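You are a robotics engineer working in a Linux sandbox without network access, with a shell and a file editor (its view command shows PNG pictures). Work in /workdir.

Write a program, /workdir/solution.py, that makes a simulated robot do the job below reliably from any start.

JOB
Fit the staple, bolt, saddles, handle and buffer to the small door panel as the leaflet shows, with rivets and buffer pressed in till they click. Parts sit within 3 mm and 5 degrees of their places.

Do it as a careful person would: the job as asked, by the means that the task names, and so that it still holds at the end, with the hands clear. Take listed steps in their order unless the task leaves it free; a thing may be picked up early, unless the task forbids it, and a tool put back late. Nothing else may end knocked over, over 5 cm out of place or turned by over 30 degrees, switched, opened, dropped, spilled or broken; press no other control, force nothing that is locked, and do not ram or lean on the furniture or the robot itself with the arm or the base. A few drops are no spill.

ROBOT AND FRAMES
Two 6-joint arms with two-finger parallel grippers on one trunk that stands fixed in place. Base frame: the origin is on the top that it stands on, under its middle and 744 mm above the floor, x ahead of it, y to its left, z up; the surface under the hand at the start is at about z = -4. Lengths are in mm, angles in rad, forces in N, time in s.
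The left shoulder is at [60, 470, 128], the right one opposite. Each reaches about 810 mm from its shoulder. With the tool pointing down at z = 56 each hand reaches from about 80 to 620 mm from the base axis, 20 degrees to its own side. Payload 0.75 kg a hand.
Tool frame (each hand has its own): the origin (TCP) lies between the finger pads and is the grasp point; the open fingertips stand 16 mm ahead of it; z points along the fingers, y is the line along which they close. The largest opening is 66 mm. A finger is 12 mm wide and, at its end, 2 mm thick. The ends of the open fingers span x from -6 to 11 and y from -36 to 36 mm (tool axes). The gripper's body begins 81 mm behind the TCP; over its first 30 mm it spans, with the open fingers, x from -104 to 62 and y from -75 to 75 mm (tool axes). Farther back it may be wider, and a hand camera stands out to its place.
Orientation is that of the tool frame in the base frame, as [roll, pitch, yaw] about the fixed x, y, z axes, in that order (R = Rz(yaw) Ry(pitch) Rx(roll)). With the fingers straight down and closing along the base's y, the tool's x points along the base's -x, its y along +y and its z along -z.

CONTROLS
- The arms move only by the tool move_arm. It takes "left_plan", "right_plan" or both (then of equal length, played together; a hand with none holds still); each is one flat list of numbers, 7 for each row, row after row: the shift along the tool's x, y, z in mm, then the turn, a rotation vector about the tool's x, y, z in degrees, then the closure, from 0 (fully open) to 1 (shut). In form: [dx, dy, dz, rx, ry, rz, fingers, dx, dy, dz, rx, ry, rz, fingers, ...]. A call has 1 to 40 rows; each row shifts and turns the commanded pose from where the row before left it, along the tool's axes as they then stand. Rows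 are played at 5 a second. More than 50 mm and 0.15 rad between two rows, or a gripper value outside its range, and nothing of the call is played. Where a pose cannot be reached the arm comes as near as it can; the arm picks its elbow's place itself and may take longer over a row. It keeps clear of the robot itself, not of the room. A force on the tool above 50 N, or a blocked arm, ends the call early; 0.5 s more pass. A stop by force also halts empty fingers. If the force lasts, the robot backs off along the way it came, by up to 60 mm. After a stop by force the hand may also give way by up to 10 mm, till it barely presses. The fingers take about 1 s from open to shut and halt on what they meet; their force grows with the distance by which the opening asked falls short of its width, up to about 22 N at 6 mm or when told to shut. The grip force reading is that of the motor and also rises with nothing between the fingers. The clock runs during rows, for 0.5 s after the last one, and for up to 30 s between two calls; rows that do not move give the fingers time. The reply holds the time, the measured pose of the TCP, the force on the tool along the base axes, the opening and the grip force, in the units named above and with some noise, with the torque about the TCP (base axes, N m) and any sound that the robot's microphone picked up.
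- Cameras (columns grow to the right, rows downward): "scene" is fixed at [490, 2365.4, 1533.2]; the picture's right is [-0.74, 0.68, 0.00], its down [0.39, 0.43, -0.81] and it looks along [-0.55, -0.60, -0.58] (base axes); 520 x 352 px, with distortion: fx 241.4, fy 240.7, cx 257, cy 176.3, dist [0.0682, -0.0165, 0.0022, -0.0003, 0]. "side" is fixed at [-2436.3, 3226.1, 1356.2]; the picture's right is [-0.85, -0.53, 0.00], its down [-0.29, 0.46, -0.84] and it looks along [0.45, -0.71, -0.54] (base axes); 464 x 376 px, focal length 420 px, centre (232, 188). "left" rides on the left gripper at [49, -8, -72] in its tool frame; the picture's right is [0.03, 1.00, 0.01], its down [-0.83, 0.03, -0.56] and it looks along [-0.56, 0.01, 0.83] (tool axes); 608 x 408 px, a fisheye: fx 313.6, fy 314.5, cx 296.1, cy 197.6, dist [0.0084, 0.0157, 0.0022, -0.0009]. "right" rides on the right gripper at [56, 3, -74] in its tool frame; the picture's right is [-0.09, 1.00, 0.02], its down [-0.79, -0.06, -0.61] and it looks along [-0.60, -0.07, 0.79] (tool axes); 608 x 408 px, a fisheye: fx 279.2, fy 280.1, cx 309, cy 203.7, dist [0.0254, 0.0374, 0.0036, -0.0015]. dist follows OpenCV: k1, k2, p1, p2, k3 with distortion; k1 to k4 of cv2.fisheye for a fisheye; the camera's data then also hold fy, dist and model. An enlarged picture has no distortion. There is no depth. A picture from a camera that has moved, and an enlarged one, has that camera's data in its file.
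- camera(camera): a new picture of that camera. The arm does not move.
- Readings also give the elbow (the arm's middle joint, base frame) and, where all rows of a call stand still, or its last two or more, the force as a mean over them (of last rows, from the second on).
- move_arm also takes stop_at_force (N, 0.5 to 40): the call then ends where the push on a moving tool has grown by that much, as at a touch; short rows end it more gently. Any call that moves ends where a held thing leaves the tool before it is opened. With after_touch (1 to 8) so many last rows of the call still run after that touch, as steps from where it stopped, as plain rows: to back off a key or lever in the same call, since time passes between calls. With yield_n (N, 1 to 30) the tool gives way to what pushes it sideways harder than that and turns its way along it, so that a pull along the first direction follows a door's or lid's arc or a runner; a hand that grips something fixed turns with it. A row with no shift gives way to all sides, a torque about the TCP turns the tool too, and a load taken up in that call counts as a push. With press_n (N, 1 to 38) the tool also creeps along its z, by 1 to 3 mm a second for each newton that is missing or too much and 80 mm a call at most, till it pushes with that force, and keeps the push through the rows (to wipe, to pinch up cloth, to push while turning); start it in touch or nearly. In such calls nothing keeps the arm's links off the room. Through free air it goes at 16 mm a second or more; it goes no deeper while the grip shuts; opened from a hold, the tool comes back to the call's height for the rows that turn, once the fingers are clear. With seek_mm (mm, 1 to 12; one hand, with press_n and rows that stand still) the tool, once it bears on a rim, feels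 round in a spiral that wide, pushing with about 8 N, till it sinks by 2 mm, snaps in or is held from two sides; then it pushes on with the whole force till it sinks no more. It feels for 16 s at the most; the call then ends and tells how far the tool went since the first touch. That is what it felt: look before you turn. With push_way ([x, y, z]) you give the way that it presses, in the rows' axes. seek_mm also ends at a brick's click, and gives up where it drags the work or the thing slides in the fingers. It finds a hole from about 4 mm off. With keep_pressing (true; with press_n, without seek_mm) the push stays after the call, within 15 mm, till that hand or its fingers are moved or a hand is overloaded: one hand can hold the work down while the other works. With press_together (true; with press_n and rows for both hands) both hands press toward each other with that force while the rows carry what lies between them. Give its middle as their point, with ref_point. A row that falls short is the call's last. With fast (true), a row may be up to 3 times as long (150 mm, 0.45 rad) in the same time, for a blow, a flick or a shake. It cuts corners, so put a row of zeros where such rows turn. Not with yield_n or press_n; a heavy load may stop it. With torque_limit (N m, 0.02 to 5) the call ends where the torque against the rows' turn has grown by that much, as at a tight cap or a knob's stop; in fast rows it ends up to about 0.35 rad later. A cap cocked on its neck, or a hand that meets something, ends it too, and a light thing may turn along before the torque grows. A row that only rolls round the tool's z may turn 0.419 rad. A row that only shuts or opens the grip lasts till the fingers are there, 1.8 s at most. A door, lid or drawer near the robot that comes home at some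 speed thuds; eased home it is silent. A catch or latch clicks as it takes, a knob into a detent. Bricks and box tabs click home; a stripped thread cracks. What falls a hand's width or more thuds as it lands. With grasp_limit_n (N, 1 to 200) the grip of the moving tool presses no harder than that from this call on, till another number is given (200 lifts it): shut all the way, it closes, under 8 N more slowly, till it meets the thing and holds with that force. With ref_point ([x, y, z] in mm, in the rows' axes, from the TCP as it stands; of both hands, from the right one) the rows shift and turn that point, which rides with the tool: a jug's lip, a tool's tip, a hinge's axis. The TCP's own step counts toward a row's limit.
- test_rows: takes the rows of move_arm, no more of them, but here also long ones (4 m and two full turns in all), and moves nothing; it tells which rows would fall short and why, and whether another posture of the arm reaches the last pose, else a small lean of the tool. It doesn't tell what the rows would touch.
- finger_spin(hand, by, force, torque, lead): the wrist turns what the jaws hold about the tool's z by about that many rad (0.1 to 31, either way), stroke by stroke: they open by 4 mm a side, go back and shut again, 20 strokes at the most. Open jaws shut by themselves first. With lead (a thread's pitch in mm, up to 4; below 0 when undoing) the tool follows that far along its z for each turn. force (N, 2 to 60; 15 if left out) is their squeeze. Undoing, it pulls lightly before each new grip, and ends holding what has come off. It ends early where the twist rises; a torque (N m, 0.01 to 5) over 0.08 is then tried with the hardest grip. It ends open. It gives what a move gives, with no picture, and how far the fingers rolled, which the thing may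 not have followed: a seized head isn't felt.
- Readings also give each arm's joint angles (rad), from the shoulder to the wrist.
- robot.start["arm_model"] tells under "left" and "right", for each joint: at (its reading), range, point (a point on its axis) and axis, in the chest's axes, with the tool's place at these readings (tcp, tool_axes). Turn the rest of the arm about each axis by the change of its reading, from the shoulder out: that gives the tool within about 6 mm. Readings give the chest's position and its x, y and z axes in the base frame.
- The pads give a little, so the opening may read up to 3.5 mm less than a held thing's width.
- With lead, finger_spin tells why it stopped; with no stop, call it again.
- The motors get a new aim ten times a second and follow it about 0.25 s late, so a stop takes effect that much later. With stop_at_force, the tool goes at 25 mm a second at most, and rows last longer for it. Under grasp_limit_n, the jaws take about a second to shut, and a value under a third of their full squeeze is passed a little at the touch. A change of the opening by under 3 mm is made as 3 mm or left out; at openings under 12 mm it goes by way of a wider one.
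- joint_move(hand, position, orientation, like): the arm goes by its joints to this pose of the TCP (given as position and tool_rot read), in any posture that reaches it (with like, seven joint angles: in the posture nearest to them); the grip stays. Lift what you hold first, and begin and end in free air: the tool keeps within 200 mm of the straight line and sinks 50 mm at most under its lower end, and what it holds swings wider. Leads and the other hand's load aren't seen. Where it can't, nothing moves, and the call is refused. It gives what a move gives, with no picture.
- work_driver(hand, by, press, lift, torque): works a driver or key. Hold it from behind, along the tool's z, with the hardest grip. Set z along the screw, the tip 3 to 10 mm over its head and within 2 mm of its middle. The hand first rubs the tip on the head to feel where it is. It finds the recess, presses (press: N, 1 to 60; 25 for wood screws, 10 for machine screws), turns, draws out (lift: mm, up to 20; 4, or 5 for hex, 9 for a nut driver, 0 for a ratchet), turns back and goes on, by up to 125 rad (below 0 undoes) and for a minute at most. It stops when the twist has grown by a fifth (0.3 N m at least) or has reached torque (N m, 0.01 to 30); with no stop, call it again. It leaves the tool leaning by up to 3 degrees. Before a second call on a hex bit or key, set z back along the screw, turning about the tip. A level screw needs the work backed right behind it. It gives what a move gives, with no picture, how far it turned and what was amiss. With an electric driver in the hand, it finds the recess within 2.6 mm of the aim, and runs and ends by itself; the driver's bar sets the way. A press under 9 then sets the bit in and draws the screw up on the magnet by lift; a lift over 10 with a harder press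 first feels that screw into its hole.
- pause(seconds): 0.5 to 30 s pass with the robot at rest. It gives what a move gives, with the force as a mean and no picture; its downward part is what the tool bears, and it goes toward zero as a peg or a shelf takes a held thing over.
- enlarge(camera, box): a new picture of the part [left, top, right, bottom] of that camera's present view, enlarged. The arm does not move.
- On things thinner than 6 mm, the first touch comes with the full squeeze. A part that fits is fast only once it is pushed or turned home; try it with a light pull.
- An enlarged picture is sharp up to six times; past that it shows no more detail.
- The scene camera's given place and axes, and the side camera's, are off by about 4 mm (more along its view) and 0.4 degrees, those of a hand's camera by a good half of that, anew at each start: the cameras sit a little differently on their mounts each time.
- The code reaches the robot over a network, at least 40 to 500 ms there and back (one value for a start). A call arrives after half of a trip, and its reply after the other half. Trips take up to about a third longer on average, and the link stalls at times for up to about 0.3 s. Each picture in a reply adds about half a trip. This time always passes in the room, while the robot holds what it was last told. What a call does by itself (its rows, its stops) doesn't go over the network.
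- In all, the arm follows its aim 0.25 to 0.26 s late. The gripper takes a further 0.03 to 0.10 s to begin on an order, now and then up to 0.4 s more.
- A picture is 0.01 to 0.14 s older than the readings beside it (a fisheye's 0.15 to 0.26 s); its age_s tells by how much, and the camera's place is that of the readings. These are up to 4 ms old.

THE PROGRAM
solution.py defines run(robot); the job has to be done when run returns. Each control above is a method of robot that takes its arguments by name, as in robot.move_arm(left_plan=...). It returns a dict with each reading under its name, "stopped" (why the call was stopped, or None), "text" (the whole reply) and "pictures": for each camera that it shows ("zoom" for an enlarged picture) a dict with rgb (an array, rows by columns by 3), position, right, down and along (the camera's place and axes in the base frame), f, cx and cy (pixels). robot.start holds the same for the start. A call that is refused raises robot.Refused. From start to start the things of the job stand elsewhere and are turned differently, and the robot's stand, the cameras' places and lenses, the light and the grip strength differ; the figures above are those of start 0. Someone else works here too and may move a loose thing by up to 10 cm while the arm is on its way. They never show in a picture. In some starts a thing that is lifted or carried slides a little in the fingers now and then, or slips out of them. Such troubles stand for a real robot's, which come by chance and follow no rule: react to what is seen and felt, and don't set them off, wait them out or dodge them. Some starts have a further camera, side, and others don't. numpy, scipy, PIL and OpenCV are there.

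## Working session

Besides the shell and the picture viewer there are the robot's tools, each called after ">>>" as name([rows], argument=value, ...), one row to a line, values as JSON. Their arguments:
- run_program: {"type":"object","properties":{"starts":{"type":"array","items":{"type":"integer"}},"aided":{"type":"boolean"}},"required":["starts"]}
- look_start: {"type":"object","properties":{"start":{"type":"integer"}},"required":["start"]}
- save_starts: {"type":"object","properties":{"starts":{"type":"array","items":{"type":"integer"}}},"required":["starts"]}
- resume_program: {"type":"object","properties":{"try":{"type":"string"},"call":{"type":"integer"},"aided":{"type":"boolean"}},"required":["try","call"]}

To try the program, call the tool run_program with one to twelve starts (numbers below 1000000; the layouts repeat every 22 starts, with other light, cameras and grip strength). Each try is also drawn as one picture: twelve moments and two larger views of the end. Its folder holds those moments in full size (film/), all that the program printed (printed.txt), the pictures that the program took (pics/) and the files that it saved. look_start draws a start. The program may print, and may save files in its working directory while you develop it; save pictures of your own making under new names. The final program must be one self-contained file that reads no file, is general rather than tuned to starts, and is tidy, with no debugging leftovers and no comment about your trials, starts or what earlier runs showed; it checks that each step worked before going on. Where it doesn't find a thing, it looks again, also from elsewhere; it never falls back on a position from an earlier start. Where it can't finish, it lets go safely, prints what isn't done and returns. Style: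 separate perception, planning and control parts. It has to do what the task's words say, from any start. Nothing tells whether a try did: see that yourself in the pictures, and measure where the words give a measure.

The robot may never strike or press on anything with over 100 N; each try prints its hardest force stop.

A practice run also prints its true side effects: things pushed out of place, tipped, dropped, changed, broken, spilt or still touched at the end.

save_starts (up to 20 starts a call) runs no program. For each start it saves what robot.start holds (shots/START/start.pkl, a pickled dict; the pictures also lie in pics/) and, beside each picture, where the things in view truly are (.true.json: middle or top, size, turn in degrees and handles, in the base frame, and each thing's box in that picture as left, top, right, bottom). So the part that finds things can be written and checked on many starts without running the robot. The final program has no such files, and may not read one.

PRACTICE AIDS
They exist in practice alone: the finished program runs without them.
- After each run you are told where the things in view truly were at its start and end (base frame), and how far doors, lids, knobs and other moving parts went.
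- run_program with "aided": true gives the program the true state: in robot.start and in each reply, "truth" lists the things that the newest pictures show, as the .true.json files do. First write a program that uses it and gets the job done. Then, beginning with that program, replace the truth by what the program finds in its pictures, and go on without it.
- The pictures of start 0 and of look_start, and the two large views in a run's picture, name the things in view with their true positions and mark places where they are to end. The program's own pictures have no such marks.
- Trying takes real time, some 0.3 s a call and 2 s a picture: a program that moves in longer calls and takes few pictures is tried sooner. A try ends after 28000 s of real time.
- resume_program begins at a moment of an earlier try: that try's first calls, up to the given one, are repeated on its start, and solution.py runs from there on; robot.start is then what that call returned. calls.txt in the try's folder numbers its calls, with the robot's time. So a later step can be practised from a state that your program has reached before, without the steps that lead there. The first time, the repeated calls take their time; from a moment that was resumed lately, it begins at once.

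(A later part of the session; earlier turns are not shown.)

View /tmp/a.png

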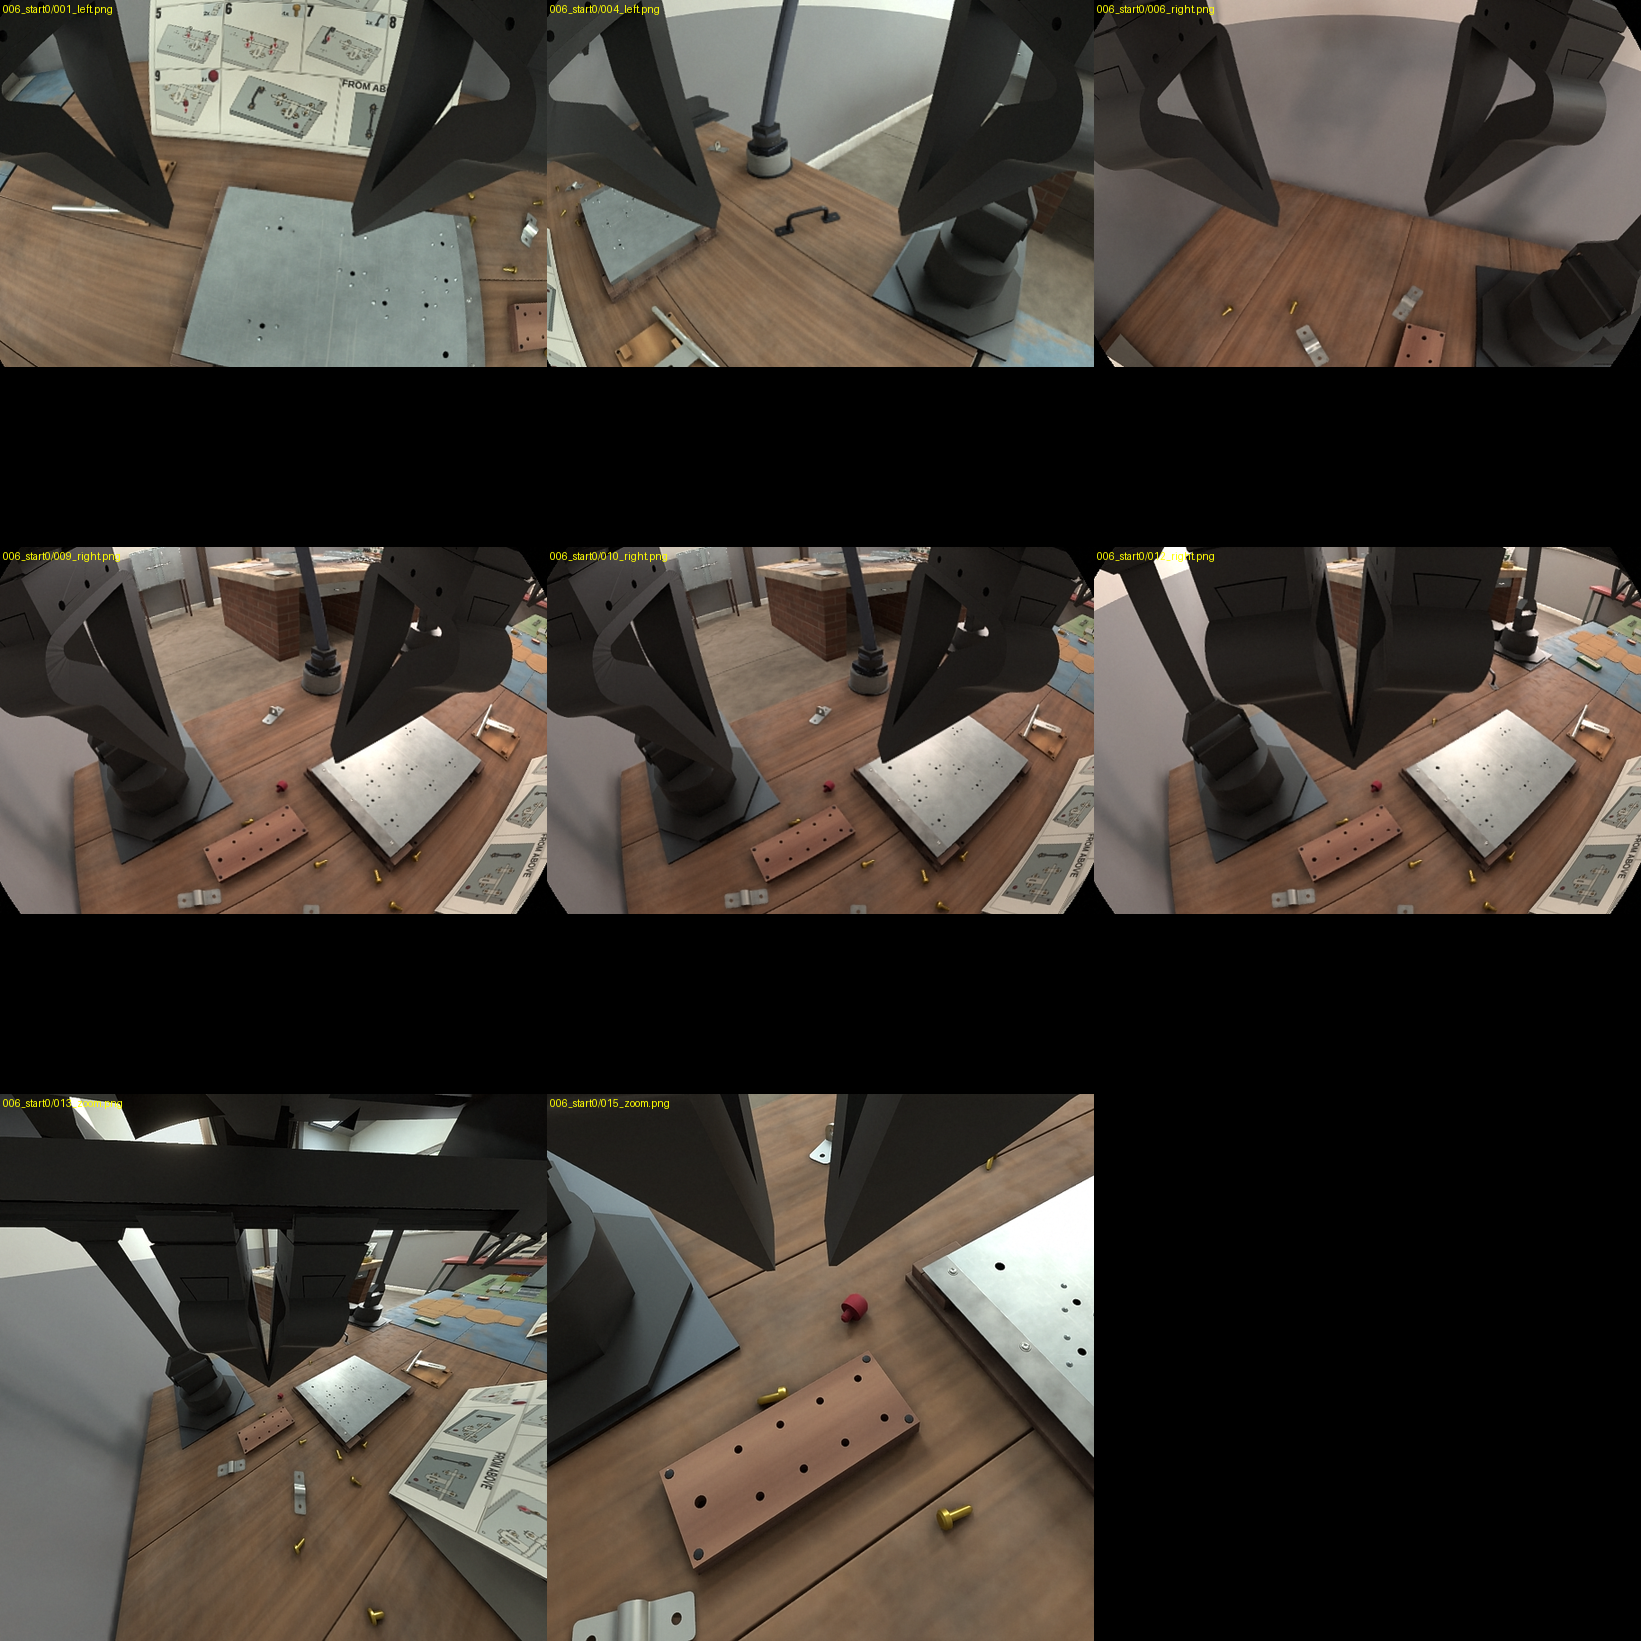

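```bash
mkdir -p /workdir/src && cd /workdir && cat > src/00_head.py <<'E'
"""Fits the staple, bolt, saddles, handle, rivets and buffer to the small door panel.

Both arms are first calibrated against the panel's holes. Then the bench is surveyed and the parts
are fitted in the leaflet's order; each one is measured in the hand before it is set down and is
looked at again afterwards. Lengths are in mm, angles in rad, poses are 4 x 4 matrices.
"""
import itertools
from dataclasses import dataclass, field

import cv2
import numpy as np
from scipy import ndimage
from scipy.optimize import least_squares
from scipy.spatial import ConvexHull
from scipy.spatial.transform import Rotation

SIDES = ("right", "left")
DEG = np.pi / 180
UP = np.array([0.0, 0.0, 1.0])


class Setback(Exception):
    """A step did not work out; it may be tried again after a new look."""


# ======================================================================================
# Geometry
# ======================================================================================

def turn(axis, angle):
    """Rotation(s) about the x, y or z axis (0, 1, 2)."""
    angle = np.asarray(angle, float)
    i, j = (axis + 1) % 3, (axis + 2) % 3
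    out = np.zeros(angle.shape + (3, 3))
    out[..., axis, axis] = 1
    out[..., i, i] = out[..., j, j] = np.cos(angle)
    out[..., j, i] = np.sin(angle)
    out[..., i, j] = -np.sin(angle)
    return out


def pose(rotation=None, position=(0, 0, 0)):
    rotation = np.eye(3) if rotation is None else rotation
    position = np.asarray(position, float)
    out = np.zeros(np.broadcast_shapes(rotation.shape[:-2], position.shape[:-1]) + (4, 4))
    out[..., :3, :3], out[..., :3, 3], out[..., 3, 3] = rotation, position, 1
    return out


def invert(frame):
    back = np.swapaxes(frame[..., :3, :3], -1, -2)
    return pose(back, -(back @ frame[..., :3, 3:])[..., 0])


def apply(frame, points):
    """Points (one, or rows of them) moved by one pose or by a stack of poses."""
    points = np.asarray(points, float)
    if points.ndim == 1:
        return frame[..., :3, :3] @ points + frame[..., :3, 3]
    return points @ np.swapaxes(frame[..., :3, :3], -1, -2) + frame[..., None, :3, 3]


def shifted(frame, offset):
    return pose(frame[..., :3, :3], frame[..., :3, 3] + offset)


def from_twist(twist):
    """Pose from a shift and a rotation vector."""
    return pose(Rotation.from_rotvec(twist[3:]).as_matrix(), twist[:3])


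def to_twist(frame):
    return np.concatenate([frame[..., :3, 3], Rotation.from_matrix(frame[..., :3, :3]).as_rotvec()], -1)


def nudged(frame, twist, pivot):
    """The pose after a shift and a turn about a pivot, both given in the outer frame."""
    return shifted(from_twist(twist) @ shifted(frame, -pivot), pivot)


def norm(vectors):
    return np.linalg.norm(vectors, axis=-1)


def unit(vectors):
    vectors = np.asarray(vectors, float)
    return vectors / np.maximum(norm(vectors), 1e-9)[..., None]


def angle_between(a, b):
    return np.arccos(np.clip((unit(a) * unit(b)).sum(-1), -1, 1))


def swing(a, b):
    """Rotation vector of the shortest turn that takes direction a to direction b."""
    return unit(np.cross(a, b)) * angle_between(a, b)


def grid(*axes):
    """All combinations of the given values, one array for each."""
    return [values.ravel() for values in np.meshgrid(*axes, indexing="ij")]


class Kinematics:
    """One six-joint arm with a spherical wrist, elbow up and wrist bent forward."""

    def __init__(self, start, side):
        model = start["arm_model"][side]
        points = np.array(model["point"])
        upper = points[3] - points[1]
        self.sign = np.sign(model["axis"][0][2])
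        self.shoulder = points[1] + np.round(start["chest position"])
        self.upper, self.fore = norm(upper), norm(points[5] - points[3])
        self.hand = norm(model["tcp"] - points[5])
        ahead = turn(2, self.sign * model["at"][0])[:, 0]
        self.crank = np.arctan2(upper @ ahead, upper[2]) - model["at"][1]
        limits = np.delete(model["range"], 2, axis=0)
        self.low = np.maximum(limits[:, 0] + 0.08, [-9, -9, self.crank + 0.3, -2.3, 0.3, -9])
        self.high = np.minimum(limits[:, 1] - 0.08, [9, 9, 2.85, 2.3, 2.05, 9])

    def frames(self, q):
        """Elbow, wrist, the six joint axes and the tool's pose."""
        q = np.moveaxis(np.asarray(q, float), -1, 0)
        waist = turn(2, self.sign * q[0])
        fore = waist @ turn(1, q[1] + q[2])
        rolled = fore @ turn(2, self.sign * q[3])
        tool = rolled @ turn(1, q[4]) @ turn(2, self.sign * q[5])
        elbow = self.shoulder + self.upper * (waist @ turn(1, q[1] + self.crank))[..., 2]
        wrist = elbow + self.fore * fore[..., 2]
        axes = np.stack([self.sign * waist[..., 2], waist[..., 1], waist[..., 1],
                         self.sign * fore[..., 2], rolled[..., 1], self.sign * tool[..., 2]], -2)
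        return elbow, wrist, axes, pose(tool, wrist + self.hand * tool[..., 2])

    def forward(self, q):
        return self.frames(q)[3]

    def inverse(self, tool):
        """Joint angles for tool poses; a pose out of reach gives a stretched arm."""
        x, y, z = np.moveaxis(tool[..., :3, 3] - self.hand * tool[..., :3, 2] - self.shoulder, -1, 0)
        cosine = (x * x + y * y + z * z - self.upper ** 2 - self.fore ** 2) / (2 * self.upper * self.fore)
        bend, heading = np.arccos(np.clip(cosine, -1, 1)), np.arctan2(y, x)
        lean = (np.arctan2(np.hypot(x, y), z)
                - np.arctan2(self.fore * np.sin(bend), self.upper + self.fore * np.cos(bend)))
        m = np.swapaxes(turn(2, heading) @ turn(1, lean + bend), -1, -2) @ tool[..., :3, :3]
        return np.stack([self.sign * heading, lean - self.crank, bend + self.crank,
                         self.sign * np.arctan2(m[..., 1, 2], m[..., 0, 2]),
                         np.arccos(np.clip(m[..., 2, 2], -1, 1)),
                         self.sign * np.arctan2(m[..., 2, 1], -m[..., 2, 0])], -1)

    def slack(self, q):
        """Distance to the nearest joint limit or singular posture; below 0 when beyond it."""
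        return np.minimum(q - self.low, self.high - q).min(-1)

    def jacobian(self, q, point):
        """Shift of a point on the tool and turn of the tool, for each joint."""
        elbow, wrist, axes, _ = self.frames(q)
        origins = np.array([self.shoulder, self.shoulder, elbow, wrist, wrist, wrist])
        return np.hstack([np.cross(axes, point - origins), axes]).T

    def gravity(self, q):
        """Torque of the arm's own weight on each joint, in N m."""
        elbow, wrist, _, tool = self.frames(q)
        links = ((2, 7.7, self.shoulder + 0.65 * (elbow - self.shoulder)),
                 (3, 12.5, (elbow + wrist) / 2), (6, 9.5, wrist + 120 * tool[:3, 2]))
        torque = np.zeros(6)
        for joints, weight, centre in links:
            torque[:joints] -= weight * self.jacobian(q, centre)[2, :joints] / 1000
        return torque
E
cat > src/20_camera.py <<'E'
# ======================================================================================
# Perception: pictures and calibration
# ======================================================================================

class Photo:
    """An enlarged picture of a hand's camera, with the arm's readings at that time."""

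    def __init__(self, picture, side, q, width, calibration):
        self.rgb, self.f = picture["rgb"], picture["f"]
        self.centre = np.array([picture["cx"], picture["cy"]]) - 0.5
        self.side, self.q, self.width = side, q, width
        self.locate(calibration)

    def locate(self, calibration):
        self.tool = calibration.tool(self.side, self.q)
        self.camera = self.tool @ calibration.mount(self.side)
        self.eye = self.camera[:3, 3]

    def project(self, points):
        local = apply(invert(self.camera), points)
        return self.centre + self.f * local[..., :2] / np.maximum(local[..., 2:], 1.0)

    def cast(self, pixels, height):
        """Where the rays through these pixels meet a level plane."""
        flat = (np.asarray(pixels, float) - self.centre) / self.f
        rays = np.concatenate([flat, np.ones(flat.shape[:-1] + (1,))], -1) @ self.camera[:3, :3].T
        return self.eye + rays * ((height - self.eye[2]) / np.minimum(rays[..., 2], -1e-3))[..., None]

    def inside(self, pixels, border=2):
        return ((pixels > border) & (pixels < np.array(self.rgb.shape[1::-1]) - 1 - border)).all(-1)

    def density(self, point):
        """Pixels per mm at a point."""
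        return self.f / max(apply(invert(self.camera), point)[2], 1.0)


def stated_camera(picture):
    axes = np.array([picture["right"], picture["down"], picture["along"]]).T
    return pose(Rotation.from_matrix(axes).as_matrix(), picture["position"])


def stated_tool(reply, side):
    return pose(Rotation.from_euler("xyz", reply[side + "_tool_rot"]).as_matrix(), reply[side + "_position"])


def dark_dots(photo, darkness=0.5):
    """Centres of the small dark spots that lie on an even background: holes and screw heads."""
    grey = cv2.GaussianBlur(photo.rgb.astype(np.float32).mean(2), (0, 0), 0.6)
    ground = cv2.morphologyEx(cv2.GaussianBlur(grey, (0, 0), 1.5), cv2.MORPH_CLOSE, np.ones((41, 41)))
    count, labels, stats, _ = cv2.connectedComponentsWithStats((grey < darkness * ground).astype(np.uint8))
    dots = []
    for label in range(1, count):
        x, y, w, h, area = stats[label]
        corners = np.array([[x, y], [x + w, y + h]])
        if area < max(8, 0.5 * w * h) or max(w, h) > 3 * min(w, h) or not photo.inside(corners, 5).all():
            continue
        window = np.s_[y - 4:y + h + 4, x - 4:x + w + 4]
        patch, core = grey[window], (labels[window] == label).astype(np.uint8)
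        near = cv2.dilate(core, np.ones((5, 5))) > 0
        ring = patch[(cv2.dilate(core, np.ones((7, 7))) > 0) & ~near]
        bright, dark = np.median(ring), patch[core > 0].min()
        if ring.std() > 0.16 * bright or dark > (darkness + 0.1) * bright:
            continue
        weight = np.clip(((bright - patch) / (bright - dark) - 0.2) / 0.4, 0, 1) * near
        dots.append(np.array(ndimage.center_of_mass(weight))[::-1] + [x - 4, y - 4])
    return np.reshape(dots, (-1, 2))


def match_pattern(points, pattern, tolerance, stretch):
    """Finds a flat pattern among points, at any turn and within a stretch of its size.

    Gives the indices of the matched pattern points and of their partners.
    """
    seen, model = points[:, :2] @ [1, 1j], pattern[:, :2] @ [1, 1j]
    best, nothing = 0.0, np.zeros(0, int)
    found = nothing, nothing
    first, second = np.nonzero(~np.eye(len(seen), dtype=bool))
    for a, b in itertools.combinations(range(len(model)), 2):
        ratio = (seen[first] - seen[second]) / (model[a] - model[b])
        keep = abs(abs(ratio) - 1) < stretch
        if not keep.any():
            continue
        laid = seen[first[keep], None] + ratio[keep, None] * (model - model[a])
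        gaps = abs(laid[:, :, None] - seen)
        score = np.clip(1 - (gaps.min(2) / tolerance) ** 2, 0, 1).sum(1)
        if score.max() > best:
            best, gap = score.max(), gaps[score.argmax()]
            hit = np.nonzero(gap.min(1) < tolerance)[0]
            found = hit, gap.argmin(1)[hit]
    return found


def lay_pattern(pattern, points):
    """Level pose and size factor that lay a flat pattern on its points."""
    seen, model = points[:, :2] @ [1, 1j], pattern[:, :2] @ [1, 1j]
    ratio, origin = np.polyfit(model, seen, 1)
    return pose(turn(2, np.angle(ratio)), [origin.real, origin.imag, points[:, 2].mean()]), abs(ratio)


class Calibration:
    """Where the tools and cameras truly are, and the panel's pose and size, from views of its holes."""

    # Spread of each arm's errors: joint zeros, base shift, base tilt, camera shift, camera turn, flex.
    ARM_SPREAD = np.array([.01, .01, .01, .05, .05, .05, 3, 3, 3, .008, .008,
                           2.5, 2.5, 4, .004, .004, .003, .002, .002])
    # Spread of the panel's x, y, z, yaw and size factor about their first estimate.
    PANEL_SPREAD = np.array([50, 50, 30, 0.2, 0.1])

    def __init__(self, start):
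        self.arms = {side: Kinematics(start, side) for side in SIDES}
        self.mounts = {side: invert(stated_tool(start, side)) @ stated_camera(start["pictures"][side])
                       for side in SIDES}
        self.errors = {side: np.zeros(len(self.ARM_SPREAD)) for side in SIDES}
        self.placing = None
        self.sightings = []

    @property
    def panel(self):
        return pose(turn(2, self.placing[3]), self.placing[:3])

    @property
    def scale(self):
        return self.placing[4]

    @property
    def holes(self):
        return apply(self.panel, PANEL_HOLES * self.scale)

    def base(self, side):
        error = self.errors[side]
        return nudged(pose(), np.append(error[6:11], 0), self.arms[side].shoulder)

    def mount(self, side):
        return self.mounts[side] @ from_twist(self.errors[side][11:17])

    def offsets(self, side, q):
        error = self.errors[side]
        offsets = np.zeros_like(q) + error[:6]
        offsets[..., 1] += error[17] * (np.sin(q[..., 1]) + 0.6 * np.sin(q[..., 1] + q[..., 2]))
        offsets[..., 2] += error[18] * np.sin(q[..., 1] + q[..., 2])
        return offsets

    def tool(self, side, q):
        """True tool pose(s) at these joint readings."""
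        return self.base(side) @ self.arms[side].forward(q + self.offsets(side, q))

    def joints(self, side, tool):
        """Joint readings at which the tool truly has these pose(s)."""
        q = self.arms[side].inverse(invert(self.base(side)) @ tool)
        return q - self.offsets(side, q)

    def views(self, side):
        return sum(photo.side == side for photo, _, _ in self.sightings)

    def learn(self, photo):
        """Takes in the panel's holes that a photo shows; tells whether there were enough."""
        dots = dark_dots(photo)
        if len(dots) < 4:
            return False
        if self.views(photo.side) < 3:
            scale, height = (1.0, PANEL_TOP - 5) if self.placing is None else (self.scale, self.placing[2])
            spots = photo.cast(dots, height)
            holes, partners = match_pattern(spots, PANEL_HOLES * scale, 13, 0.2)
            if len(holes) < 6:
                return False
            _, flat = cv2.findHomography(PANEL_HOLES[holes, :2], dots[partners], cv2.RANSAC, 1.0)
            holes, partners = holes[flat[:, 0] > 0], partners[flat[:, 0] > 0]
            if len(holes) < 6:
                return False
            if self.placing is None:
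                frame, _ = lay_pattern(PANEL_HOLES[holes], spots[partners])
                self.placing = np.array([*frame[:3, 3], to_twist(frame)[5], 1.0])
        else:
            gaps = norm(self.holes[:, None] - photo.cast(dots, self.placing[2]))
            holes = np.nonzero(gaps.min(1) < 9)[0]
            partners = gaps.argmin(1)[holes]
            if len(holes) < 4:
                return False
        self.sightings.append((photo, holes, dots[partners]))
        self._solve()
        return True

    def _solve(self):
        """Adjusts all errors at once. Each view's own reading noise is allowed for by weighting."""
        first = self.placing.copy()
        weights = []
        for photo, holes, _ in self.sightings:
            points = self.holes[holes]
            noise = [(photo.project(apply(nudged(pose(), step, photo.eye), points)) - photo.project(points)).ravel()
                     for step in np.diag([0.13] * 3 + [4e-4] * 3)]
            spread = np.transpose(noise) @ noise + 0.15 ** 2 * np.eye(2 * len(holes))
            weights.append(np.linalg.inv(np.linalg.cholesky(spread)))

        def residuals(x):
            self.placing = first + x[:5] * self.PANEL_SPREAD
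            self.errors = dict(zip(SIDES, x[5:].reshape(2, -1) * self.ARM_SPREAD))
            parts, points = [x], self.holes
            for (photo, holes, pixels), weight in zip(self.sightings, weights):
                photo.locate(self)
                parts.append(weight @ (photo.project(points[holes]) - pixels).ravel())
            return np.concatenate(parts)

        x = np.concatenate([np.zeros(5)] + [self.errors[side] / self.ARM_SPREAD for side in SIDES])
        x = least_squares(residuals, x, method="lm", max_nfev=6 * len(x)).x
        residuals(least_squares(residuals, x, loss="soft_l1", f_scale=3, max_nfev=4).x)
E
cat > src/10_shapes.py <<'E'
# ======================================================================================
# The things of the job, at size factor 1
# ======================================================================================

# Panel frame: on its top face, in the middle of the left saddle, x along the bolt.
PANEL_HOLES = np.array([[36, -52, 0], [84, -52, 0], [0, 23, 0], [0, -23, 0], [111, 23, 0], [111, -23, 0],
                        [-83, 19, 0], [-83, -89, 0], [107, -105, 0]], float)
PANEL_MIDDLE = np.array([6.0, -35.0, 0.0])
PANEL_TOP = 30.0
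E
cat > src/60_control.py <<'E'
# ======================================================================================
# Control
# ======================================================================================

class Arm:
    """Drives one soft arm: keeps track of its command and leads it through the joints' friction."""

    def __init__(self, robot, side, calibration):
        self.robot, self.side, self.calibration = robot, side, calibration
        self.kinematics = calibration.arms[side]
        self.lens = robot.start["pictures"][side]
        self.closure = 0.0
        self.note(robot.start)
        self.command = self.q.copy()

    def note(self, reply):
        self.reply = reply
        self.q = self.kinematics.inverse(stated_tool(reply, self.side))
        self.width = reply[self.side + "_width"]

    @property
    def tool(self):
        return self.calibration.tool(self.side, self.q)

    def play(self, path, rest=0, step=35.0, **options):
        commands = [self.command]
        for q in path:
            fine = self.kinematics.forward(np.linspace(commands[-1], q, 21))
            moves = to_twist(invert(fine[:-1]) @ fine[1:])
            count = int(20 * max(norm(moves[:, :3]).max() / step, norm(moves[:, 3:]).max() / 0.14)) + 1
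            count = max(count, int(abs(q - commands[-1]).max() / 0.2) + 1)
            commands += list(np.linspace(commands[-1], q, count + 1)[1:])
        commands += [commands[-1]] * rest
        frames = self.kinematics.forward(np.array(commands))
        rows = to_twist(invert(frames[:-1]) @ frames[1:]) / [1, 1, 1, DEG, DEG, DEG]
        rows = np.round(np.column_stack([rows, np.full(len(rows), self.closure)]), 5)
        for first in range(0, len(rows), 40):
            plan = {self.side + "_plan": rows[first:first + 40].ravel().tolist()}
            self.note(self.robot.move_arm(**plan, **options))
        self.command = commands[-1]

    def photo(self, target, radius):
        """An enlarged picture of a ball round a point, as far as the camera sees it."""
        x, y, z = apply(invert(self.tool @ self.calibration.mount(self.side)), target)
        lens, off = self.lens, np.arctan2(np.hypot(x, y), z)
        bent = off * (1 + sum(k * off ** (2 * n + 2) for n, k in enumerate(lens["dist"])))
        centre = np.array([lens["cx"], lens["cy"]]) + lens["f"] * bent * unit([x, y])
        size = np.array(lens["rgb"].shape[1::-1])
        half = np.clip(lens["f"] * np.arctan(radius / norm([x, y, z])), 40, 165)
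        centre = np.clip(centre, half, size - half)
        box = [int(edge) for edge in (*(centre - half), *(centre + half))]
        picture = self.robot.enlarge(camera=self.side, box=box)["pictures"]["zoom"]
        q = self.kinematics.inverse(stated_camera(picture) @ invert(self.calibration.mounts[self.side]))
        return Photo(picture, self.side, q, self.width, self.calibration)
E
cat > dev/devlog.py <<'E'
"""development only: records all calls, pictures' data and truth"""
import pickle,time,numpy as np
np.set_printoptions(precision=2,suppress=True,linewidth=170)
class Rec:
    def __init__(s,robot):
        s._r=robot; s.start=robot.start; s.Refused=robot.Refused; s.log=[]; s.t0=time.time(); s.last=robot.start; s.extra={}; s.truth=robot.start.get('truth'); s.spent=0
    def __getattr__(s,name):
        def f(**k):
            t=time.time(); r=getattr(s._r,name)(**k); s.spent+=time.time()-t
            if 'left_position' in r: s.last=r
            e={a:b for a,b in r.items() if a!='pictures'}
            e['pictures']={c:{a:b for a,b in p.items() if a!='rgb'} for c,p in r.get('pictures',{}).items()}
            s.truth=r.get('truth')
            s.log.append(dict(n=len(s.log)+1,name=name,args=k,reply=e,wall=time.time()-s.t0,last={a:b for a,b in s.last.items() if a not in('pictures','truth','arm_model')}))
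            return r
        return f
    def save(s):
        pickle.dump(dict(log=s.log,start=s.start,extra=s.extra),open('log.pkl','wb'))
E
cat > tools/build.py <<'E'
#!/usr/bin/env python3
"""build.py [extra.py]: joins src/*.py into dev/lib.py and solution.py (with the extra file appended)"""
import glob,sys
code='\n\n'.join(open(f).read().strip('\n')+'\n' for f in sorted(glob.glob('/workdir/src/*.py')))
open('/workdir/dev/lib.py','w').write(code)
if len(sys.argv)>1 and sys.argv[1]=='lib': sys.exit()
open('/workdir/solution.py','w').write(code+''.join('\n\n'+open(f).read() for f in sys.argv[1:]))
E
chmod +x tools/build.py
cat > dev/x_survey.py <<'E'
import sys; sys.path.insert(0,'/workdir/dev')
from devlog import *
def view_tools(target,dist,yaw,pitch,roll):
    R=turn(2,yaw)@turn(1,np.pi-pitch)@turn(0,roll)
    return pose(R,target-R@(np.array([-np.sin(.3),0,np.cos(.3)])*dist+[52,0,-73]))
def run(robot):
    robot=Rec(robot); cal=Calibration(robot.start); arms={s:Arm(robot,s,cal) for s in SIDES}; rng=np.random.default_rng(0)
    def go(side,q):
        a=arms[side]; q0=a.q.copy(); a.play([q],rest=2); robot.log[-1]['ctl']=(side,q0,a.q.copy(),a.command.copy())
        if a.reply['stopped'] or 'reach' in a.reply['text']: print('FAIL',a.reply['stopped'],[l for l in a.reply['text'].split('\n') if 'reach' in l],q)
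    def look(side,target,dist,yaw,pitch,roll,radius,tag):
        Y,P,R=grid(np.arange(-180,180,15)*DEG,np.arange(-30,61,5)*DEG,np.arange(-30,31,10)*DEG)
        T=view_tools(np.array(target,float),dist,Y,P,R); q=cal.joints(side,T)
        cost=abs(np.angle(np.exp(1j*(Y-yaw*DEG))))*.4+abs(P-pitch*DEG)+abs(R-roll*DEG)+100*((cal.arms[side].slack(q)<0.05)|(T[:,0,3]>330+.4*T[:,2,3])|(T[:,2,3]<90)|(T[:,0,3]<130)|(abs(T[:,1,3])>480)|(norm(T[:,:2,3]-cal.arms[side].shoulder[:2])<210))
        k=cost.argmin()
        if cost[k]>100: print('no view',target); return None
        go(side,q[k]); p=arms[side].photo(target,radius); robot.log[-1]['tag']=tag; return p
    def park(side): go(side,cal.joints(side,pose(turn(1,np.pi),[290,-cal.arms[side].sign*440,220])))
    try:
        for side in SIDES:
            a=arms[side]; T=pose(turn(1,np.pi),[290,-cal.arms[side].sign*440,220])
            r=robot.joint_move(hand=side,position=list(T[:3,3]),orientation=list(Rotation.from_matrix(T[:3,:3]).as_euler('xyz')),like=list(np.insert(cal.arms[side].inverse(T),2,0)))
            a.note(r); a.command=cal.arms[side].inverse(T)
        for side in SIDES:
            s=cal.arms[side].sign
            for t in ([290,0,25],[290,-100,25],[290,100,25]):
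                p=look(side,t if cal.placing is None else apply(cal.panel,PANEL_MIDDLE),330,0,-10,0,400,'find')
                if p and cal.learn(p): break
            c=apply(cal.panel,PANEL_MIDDLE)
            for d,y,pt,rl in ((260,-40,-5,-15),(230,10,20,15),(300,50,35,0),(220,90,-15,0),(260,130,10,-25),(240,175,-10,10)):
                p=look(side,c,d,s*y,pt,s*rl,150,'cal')
                if p: ok=cal.learn(p); print(side,ok,len(cal.sightings[-1][1]),cal.placing*[1,1,1,57.3,100])
            print(cal.errors[side]/cal.ARM_SPREAD)
            for t,y in (([110,-60],150),([110,-260],170),([290,-430],-60),([480,-420],0),([330,-280],0),([490,-140],10)):
                look(side,[t[0],s*t[1],0],330,s*y,-12,0,400,'survey')
            if side=='right': look(side,apply(cal.panel,[0,270,110]),400,10,50,0,250,'leaflet')
            park(side)
        robot.extra.update(errors=cal.errors,placing=cal.placing)
        print('time',time.time()-robot.t0,robot.spent)
    finally: robot.save()
E
tools/build.py dev/x_survey.py
```

```text
(no output)
```

>>> run_program(starts=[0], aided=true)

```text
start 0: the program ran to its end; ended at 102 s after 58 calls; force stops 0; side effects: none; picture: runs/007_start0/film.png
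truly, at the start (base frame, mm): wide-footed staple middle [24.0, -176.0, 8.0], turned -69.0 degrees; heavy hasp bolt middle [416.0, 237.0, 14.0], turned 94.0 degrees; bolt saddle middle [279.0, -486.0, 2.0], turned -23.0 degrees; bolt saddle middle [398.0, -383.0, 2.0], turned -130.0 degrees; pull handle middle [100.0, 195.0, 13.0], turned 59.0 degrees; brass rivet middle [428.0, -196.0, 0.0], turned 35.0 degrees; brass rivet middle [454.0, -277.0, 0.0], turned -32.0 degrees; brass rivet middle [215.0, -363.0, 0.0], turned -117.0 degrees; brass rivet middle [405.0, -266.0, 0.0], turned 146.0 degrees; brass rivet middle [336.0, -314.0, 0.0], turned 22.0 degrees; brass rivet middle [446.0, -428.0, 0.0], turned 90.0 degrees; brass rivet middle [139.0, -81.0, 0.0], turned -55.0 degrees; rubber buffer middle [195.0, -282.0, 4.0], turned 107.0 degrees; small door panel middle [315.0, -86.0, 15.0], turned -94.0 degrees; door leaflet middle [617.0, -23.0, 139.0], turned -94.0 degrees
truly, at the end (base frame, mm): heavy hasp bolt middle [416.0, 237.0, 14.0], turned 94.0 degrees; bolt saddle middle [279.0, -486.0, 2.0], turned -23.0 degrees; bolt saddle middle [398.0, -383.0, 2.0], turned -130.0 degrees; pull handle middle [100.0, 195.0, 13.0], turned 59.0 degrees; brass rivet middle [428.0, -196.0, 0.0], turned 35.0 degrees; brass rivet middle [454.0, -277.0, 0.0], turned -32.0 degrees; brass rivet middle [215.0, -363.0, 0.0], turned -117.0 degrees; brass rivet middle [405.0, -266.0, 0.0], turned 146.0 degrees; brass rivet middle [545.0, -381.0, 0.0], turned 59.0 degrees; brass rivet middle [336.0, -314.0, 0.0], turned 22.0 degrees; brass rivet middle [446.0, -428.0, 0.0], turned 90.0 degrees; brass rivet middle [139.0, -81.0, 0.0], turned -55.0 degrees; rubber buffer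 middle [195.0, -282.0, 4.0], turned 107.0 degrees; hinge carton middle [297.0, 674.0, 4.0], turned -14.0 degrees; small door panel middle [315.0, -86.0, 15.0], turned -94.0 degrees; brown mailer right inner wall middle [259.0, 803.0, -3.0], turned to 0.0 degrees (shut 90.0, open 0.0)
truly, parts that move: brown mailer right inner wall turns from 90 (shut) to 0 (open) degrees: 0 at the start, 0 to 0 on the way, 0 at the end
right True 9 [352.36 -96.75  22.63 -94.72  96.8 ]
right True 9 [351.04 -94.47  23.36 -95.36  95.72]
right True 9 [350.54 -95.32  24.19 -95.41  95.9 ]
right True 9 [350.71 -94.79  23.8  -95.37  95.77]
right True 9 [350.68 -94.47  23.91 -95.36  95.75]
right True 8 [350.68 -94.51  23.82 -95.36  95.77]
[ 0.    0.44 -0.52 -1.08  0.6  -0.01  0.    0.    0.   -0.51  0.15 -0.48 -0.79 -1.   -1.1   0.36  0.26 -0.52 -0.14]
left True 8 [347.96 -90.15  23.64 -94.89  95.76]
left True 8 [348.05 -90.35  23.06 -94.91  95.71]
left True 9 [347.83 -89.79  23.84 -94.89  95.74]
left True 8 [347.86 -89.82  23.84 -94.89  95.73]
left True 8 [347.52 -89.91  23.71 -94.84  95.75]
left True 7 [347.49 -89.98  23.74 -94.84  95.76]
[ 1.2   0.47  0.08 -0.3  -0.45  1.11 -0.08 -0.63  0.03  0.52 -0.82  0.08  0.21  0.15  0.35  0.75  0.29 -0.01 -0.17]
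time 66.05057215690613 62.06635117530823
```

```bash
cd /workdir && ls && wc -l src/*.py dev/*.py tools/*.py && cat src/00_head.py
```

```text
dev
pics
runs
shots
solution.py
src
start0
tools
  168 src/00_head.py
    9 src/10_shapes.py
  205 src/20_camera.py
   54 src/60_control.py
   66 dev/base0.py
   24 dev/c0.py
   41 dev/cal1.py
   37 dev/cal2.py
   37 dev/cal3.py
   37 dev/cal4.py
   18 dev/devlog.py
   13 dev/fr1.py
    8 dev/fr2.py
  442 dev/lib.py
   10 dev/logs.py
   40 dev/x_survey.py
    7 tools/build.py
   21 tools/mont.py
 1237 total
"""Fits the staple, bolt, saddles, handle, rivets and buffer to the small door panel.

Both arms are first calibrated against the panel's holes. Then the bench is surveyed and the parts
are fitted in the leaflet's order; each one is measured in the hand before it is set down and is
looked at again afterwards. Lengths are in mm, angles in rad, poses are 4 x 4 matrices.
"""
import itertools
from dataclasses import dataclass, field

import cv2
import numpy as np
from scipy import ndimage
from scipy.optimize import least_squares
from scipy.spatial import ConvexHull
from scipy.spatial.transform import Rotation

SIDES = ("right", "left")
DEG = np.pi / 180
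UP = np.array([0.0, 0.0, 1.0])


class Setback(Exception):
    """A step did not work out; it may be tried again after a new look."""


# ======================================================================================
# Geometry
# ======================================================================================

def turn(axis, angle):
    """Rotation(s) about the x, y or z axis (0, 1, 2)."""
    angle = np.asarray(angle, float)
    i, j = (axis + 1) % 3, (axis + 2) % 3
    out = np.zeros(angle.shape + (3, 3))
    out[..., axis, axis] = 1
    out[..., i, i] = out[..., j, j] = np.cos(angle)
    out[..., j, i] = np.sin(angle)
    out[..., i, j] = -np.sin(angle)
    return out


def pose(rotation=None, position=(0, 0, 0)):
    rotation = np.eye(3) if rotation is None else rotation
    position = np.asarray(position, float)
    out = np.zeros(np.broadcast_shapes(rotation.shape[:-2], position.shape[:-1]) + (4, 4))
    out[..., :3, :3], out[..., :3, 3], out[..., 3, 3] = rotation, position, 1
    return out


def invert(frame):
    back = np.swapaxes(frame[..., :3, :3], -1, -2)
    return pose(back, -(back @ frame[..., :3, 3:])[..., 0])


def apply(frame, points):
    """Points (one, or rows of them) moved by one pose or by a stack of poses."""
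    points = np.asarray(points, float)
    if points.ndim == 1:
        return frame[..., :3, :3] @ points + frame[..., :3, 3]
    return points @ np.swapaxes(frame[..., :3, :3], -1, -2) + frame[..., None, :3, 3]


def shifted(frame, offset):
    return pose(frame[..., :3, :3], frame[..., :3, 3] + offset)


def from_twist(twist):
    """Pose from a shift and a rotation vector."""
    return pose(Rotation.from_rotvec(twist[3:]).as_matrix(), twist[:3])


def to_twist(frame):
    return np.concatenate([frame[..., :3, 3], Rotation.from_matrix(frame[..., :3, :3]).as_rotvec()], -1)


def nudged(frame, twist, pivot):
    """The pose after a shift and a turn about a pivot, both given in the outer frame."""
    return shifted(from_twist(twist) @ shifted(frame, -pivot), pivot)


def norm(vectors):
    return np.linalg.norm(vectors, axis=-1)


def unit(vectors):
    vectors = np.asarray(vectors, float)
    return vectors / np.maximum(norm(vectors), 1e-9)[..., None]


def angle_between(a, b):
    return np.arccos(np.clip((unit(a) * unit(b)).sum(-1), -1, 1))


def swing(a, b):
    """Rotation vector of the shortest turn that takes direction a to direction b."""
    return unit(np.cross(a, b)) * angle_between(a, b)


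def grid(*axes):
    """All combinations of the given values, one array for each."""
    return [values.ravel() for values in np.meshgrid(*axes, indexing="ij")]


class Kinematics:
    """One six-joint arm with a spherical wrist, elbow up and wrist bent forward."""

    def __init__(self, start, side):
        model = start["arm_model"][side]
        points = np.array(model["point"])
        upper = points[3] - points[1]
        self.sign = np.sign(model["axis"][0][2])
        self.shoulder = points[1] + np.round(start["chest position"])
        self.upper, self.fore = norm(upper), norm(points[5] - points[3])
        self.hand = norm(model["tcp"] - points[5])
        ahead = turn(2, self.sign * model["at"][0])[:, 0]
        self.crank = np.arctan2(upper @ ahead, upper[2]) - model["at"][1]
        limits = np.delete(model["range"], 2, axis=0)
        self.low = np.maximum(limits[:, 0] + 0.08, [-9, -9, self.crank + 0.3, -2.3, 0.3, -9])
        self.high = np.minimum(limits[:, 1] - 0.08, [9, 9, 2.85, 2.3, 2.05, 9])

    def frames(self, q):
        """Elbow, wrist, the six joint axes and the tool's pose."""
        q = np.moveaxis(np.asarray(q, float), -1, 0)
        waist = turn(2, self.sign * q[0])
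        fore = waist @ turn(1, q[1] + q[2])
        rolled = fore @ turn(2, self.sign * q[3])
        tool = rolled @ turn(1, q[4]) @ turn(2, self.sign * q[5])
        elbow = self.shoulder + self.upper * (waist @ turn(1, q[1] + self.crank))[..., 2]
        wrist = elbow + self.fore * fore[..., 2]
        axes = np.stack([self.sign * waist[..., 2], waist[..., 1], waist[..., 1],
                         self.sign * fore[..., 2], rolled[..., 1], self.sign * tool[..., 2]], -2)
        return elbow, wrist, axes, pose(tool, wrist + self.hand * tool[..., 2])

    def forward(self, q):
        return self.frames(q)[3]

    def inverse(self, tool):
        """Joint angles for tool poses; a pose out of reach gives a stretched arm."""
        x, y, z = np.moveaxis(tool[..., :3, 3] - self.hand * tool[..., :3, 2] - self.shoulder, -1, 0)
        cosine = (x * x + y * y + z * z - self.upper ** 2 - self.fore ** 2) / (2 * self.upper * self.fore)
        bend, heading = np.arccos(np.clip(cosine, -1, 1)), np.arctan2(y, x)
        lean = (np.arctan2(np.hypot(x, y), z)
                - np.arctan2(self.fore * np.sin(bend), self.upper + self.fore * np.cos(bend)))
        m = np.swapaxes(turn(2, heading) @ turn(1, lean + bend), -1, -2) @ tool[..., :3, :3]
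        return np.stack([self.sign * heading, lean - self.crank, bend + self.crank,
                         self.sign * np.arctan2(m[..., 1, 2], m[..., 0, 2]),
                         np.arccos(np.clip(m[..., 2, 2], -1, 1)),
                         self.sign * np.arctan2(m[..., 2, 1], -m[..., 2, 0])], -1)

    def slack(self, q):
        """Distance to the nearest joint limit or singular posture; below 0 when beyond it."""
        return np.minimum(q - self.low, self.high - q).min(-1)

    def jacobian(self, q, point):
        """Shift of a point on the tool and turn of the tool, for each joint."""
        elbow, wrist, axes, _ = self.frames(q)
        origins = np.array([self.shoulder, self.shoulder, elbow, wrist, wrist, wrist])
        return np.hstack([np.cross(axes, point - origins), axes]).T

    def gravity(self, q):
        """Torque of the arm's own weight on each joint, in N m."""
        elbow, wrist, _, tool = self.frames(q)
        links = ((2, 7.7, self.shoulder + 0.65 * (elbow - self.shoulder)),
                 (3, 12.5, (elbow + wrist) / 2), (6, 9.5, wrist + 120 * tool[:3, 2]))
        torque = np.zeros(6)
        for joints, weight, centre in links:
            torque[:joints] -= weight * self.jacobian(q, centre)[2, :joints] / 1000
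        return torque
```

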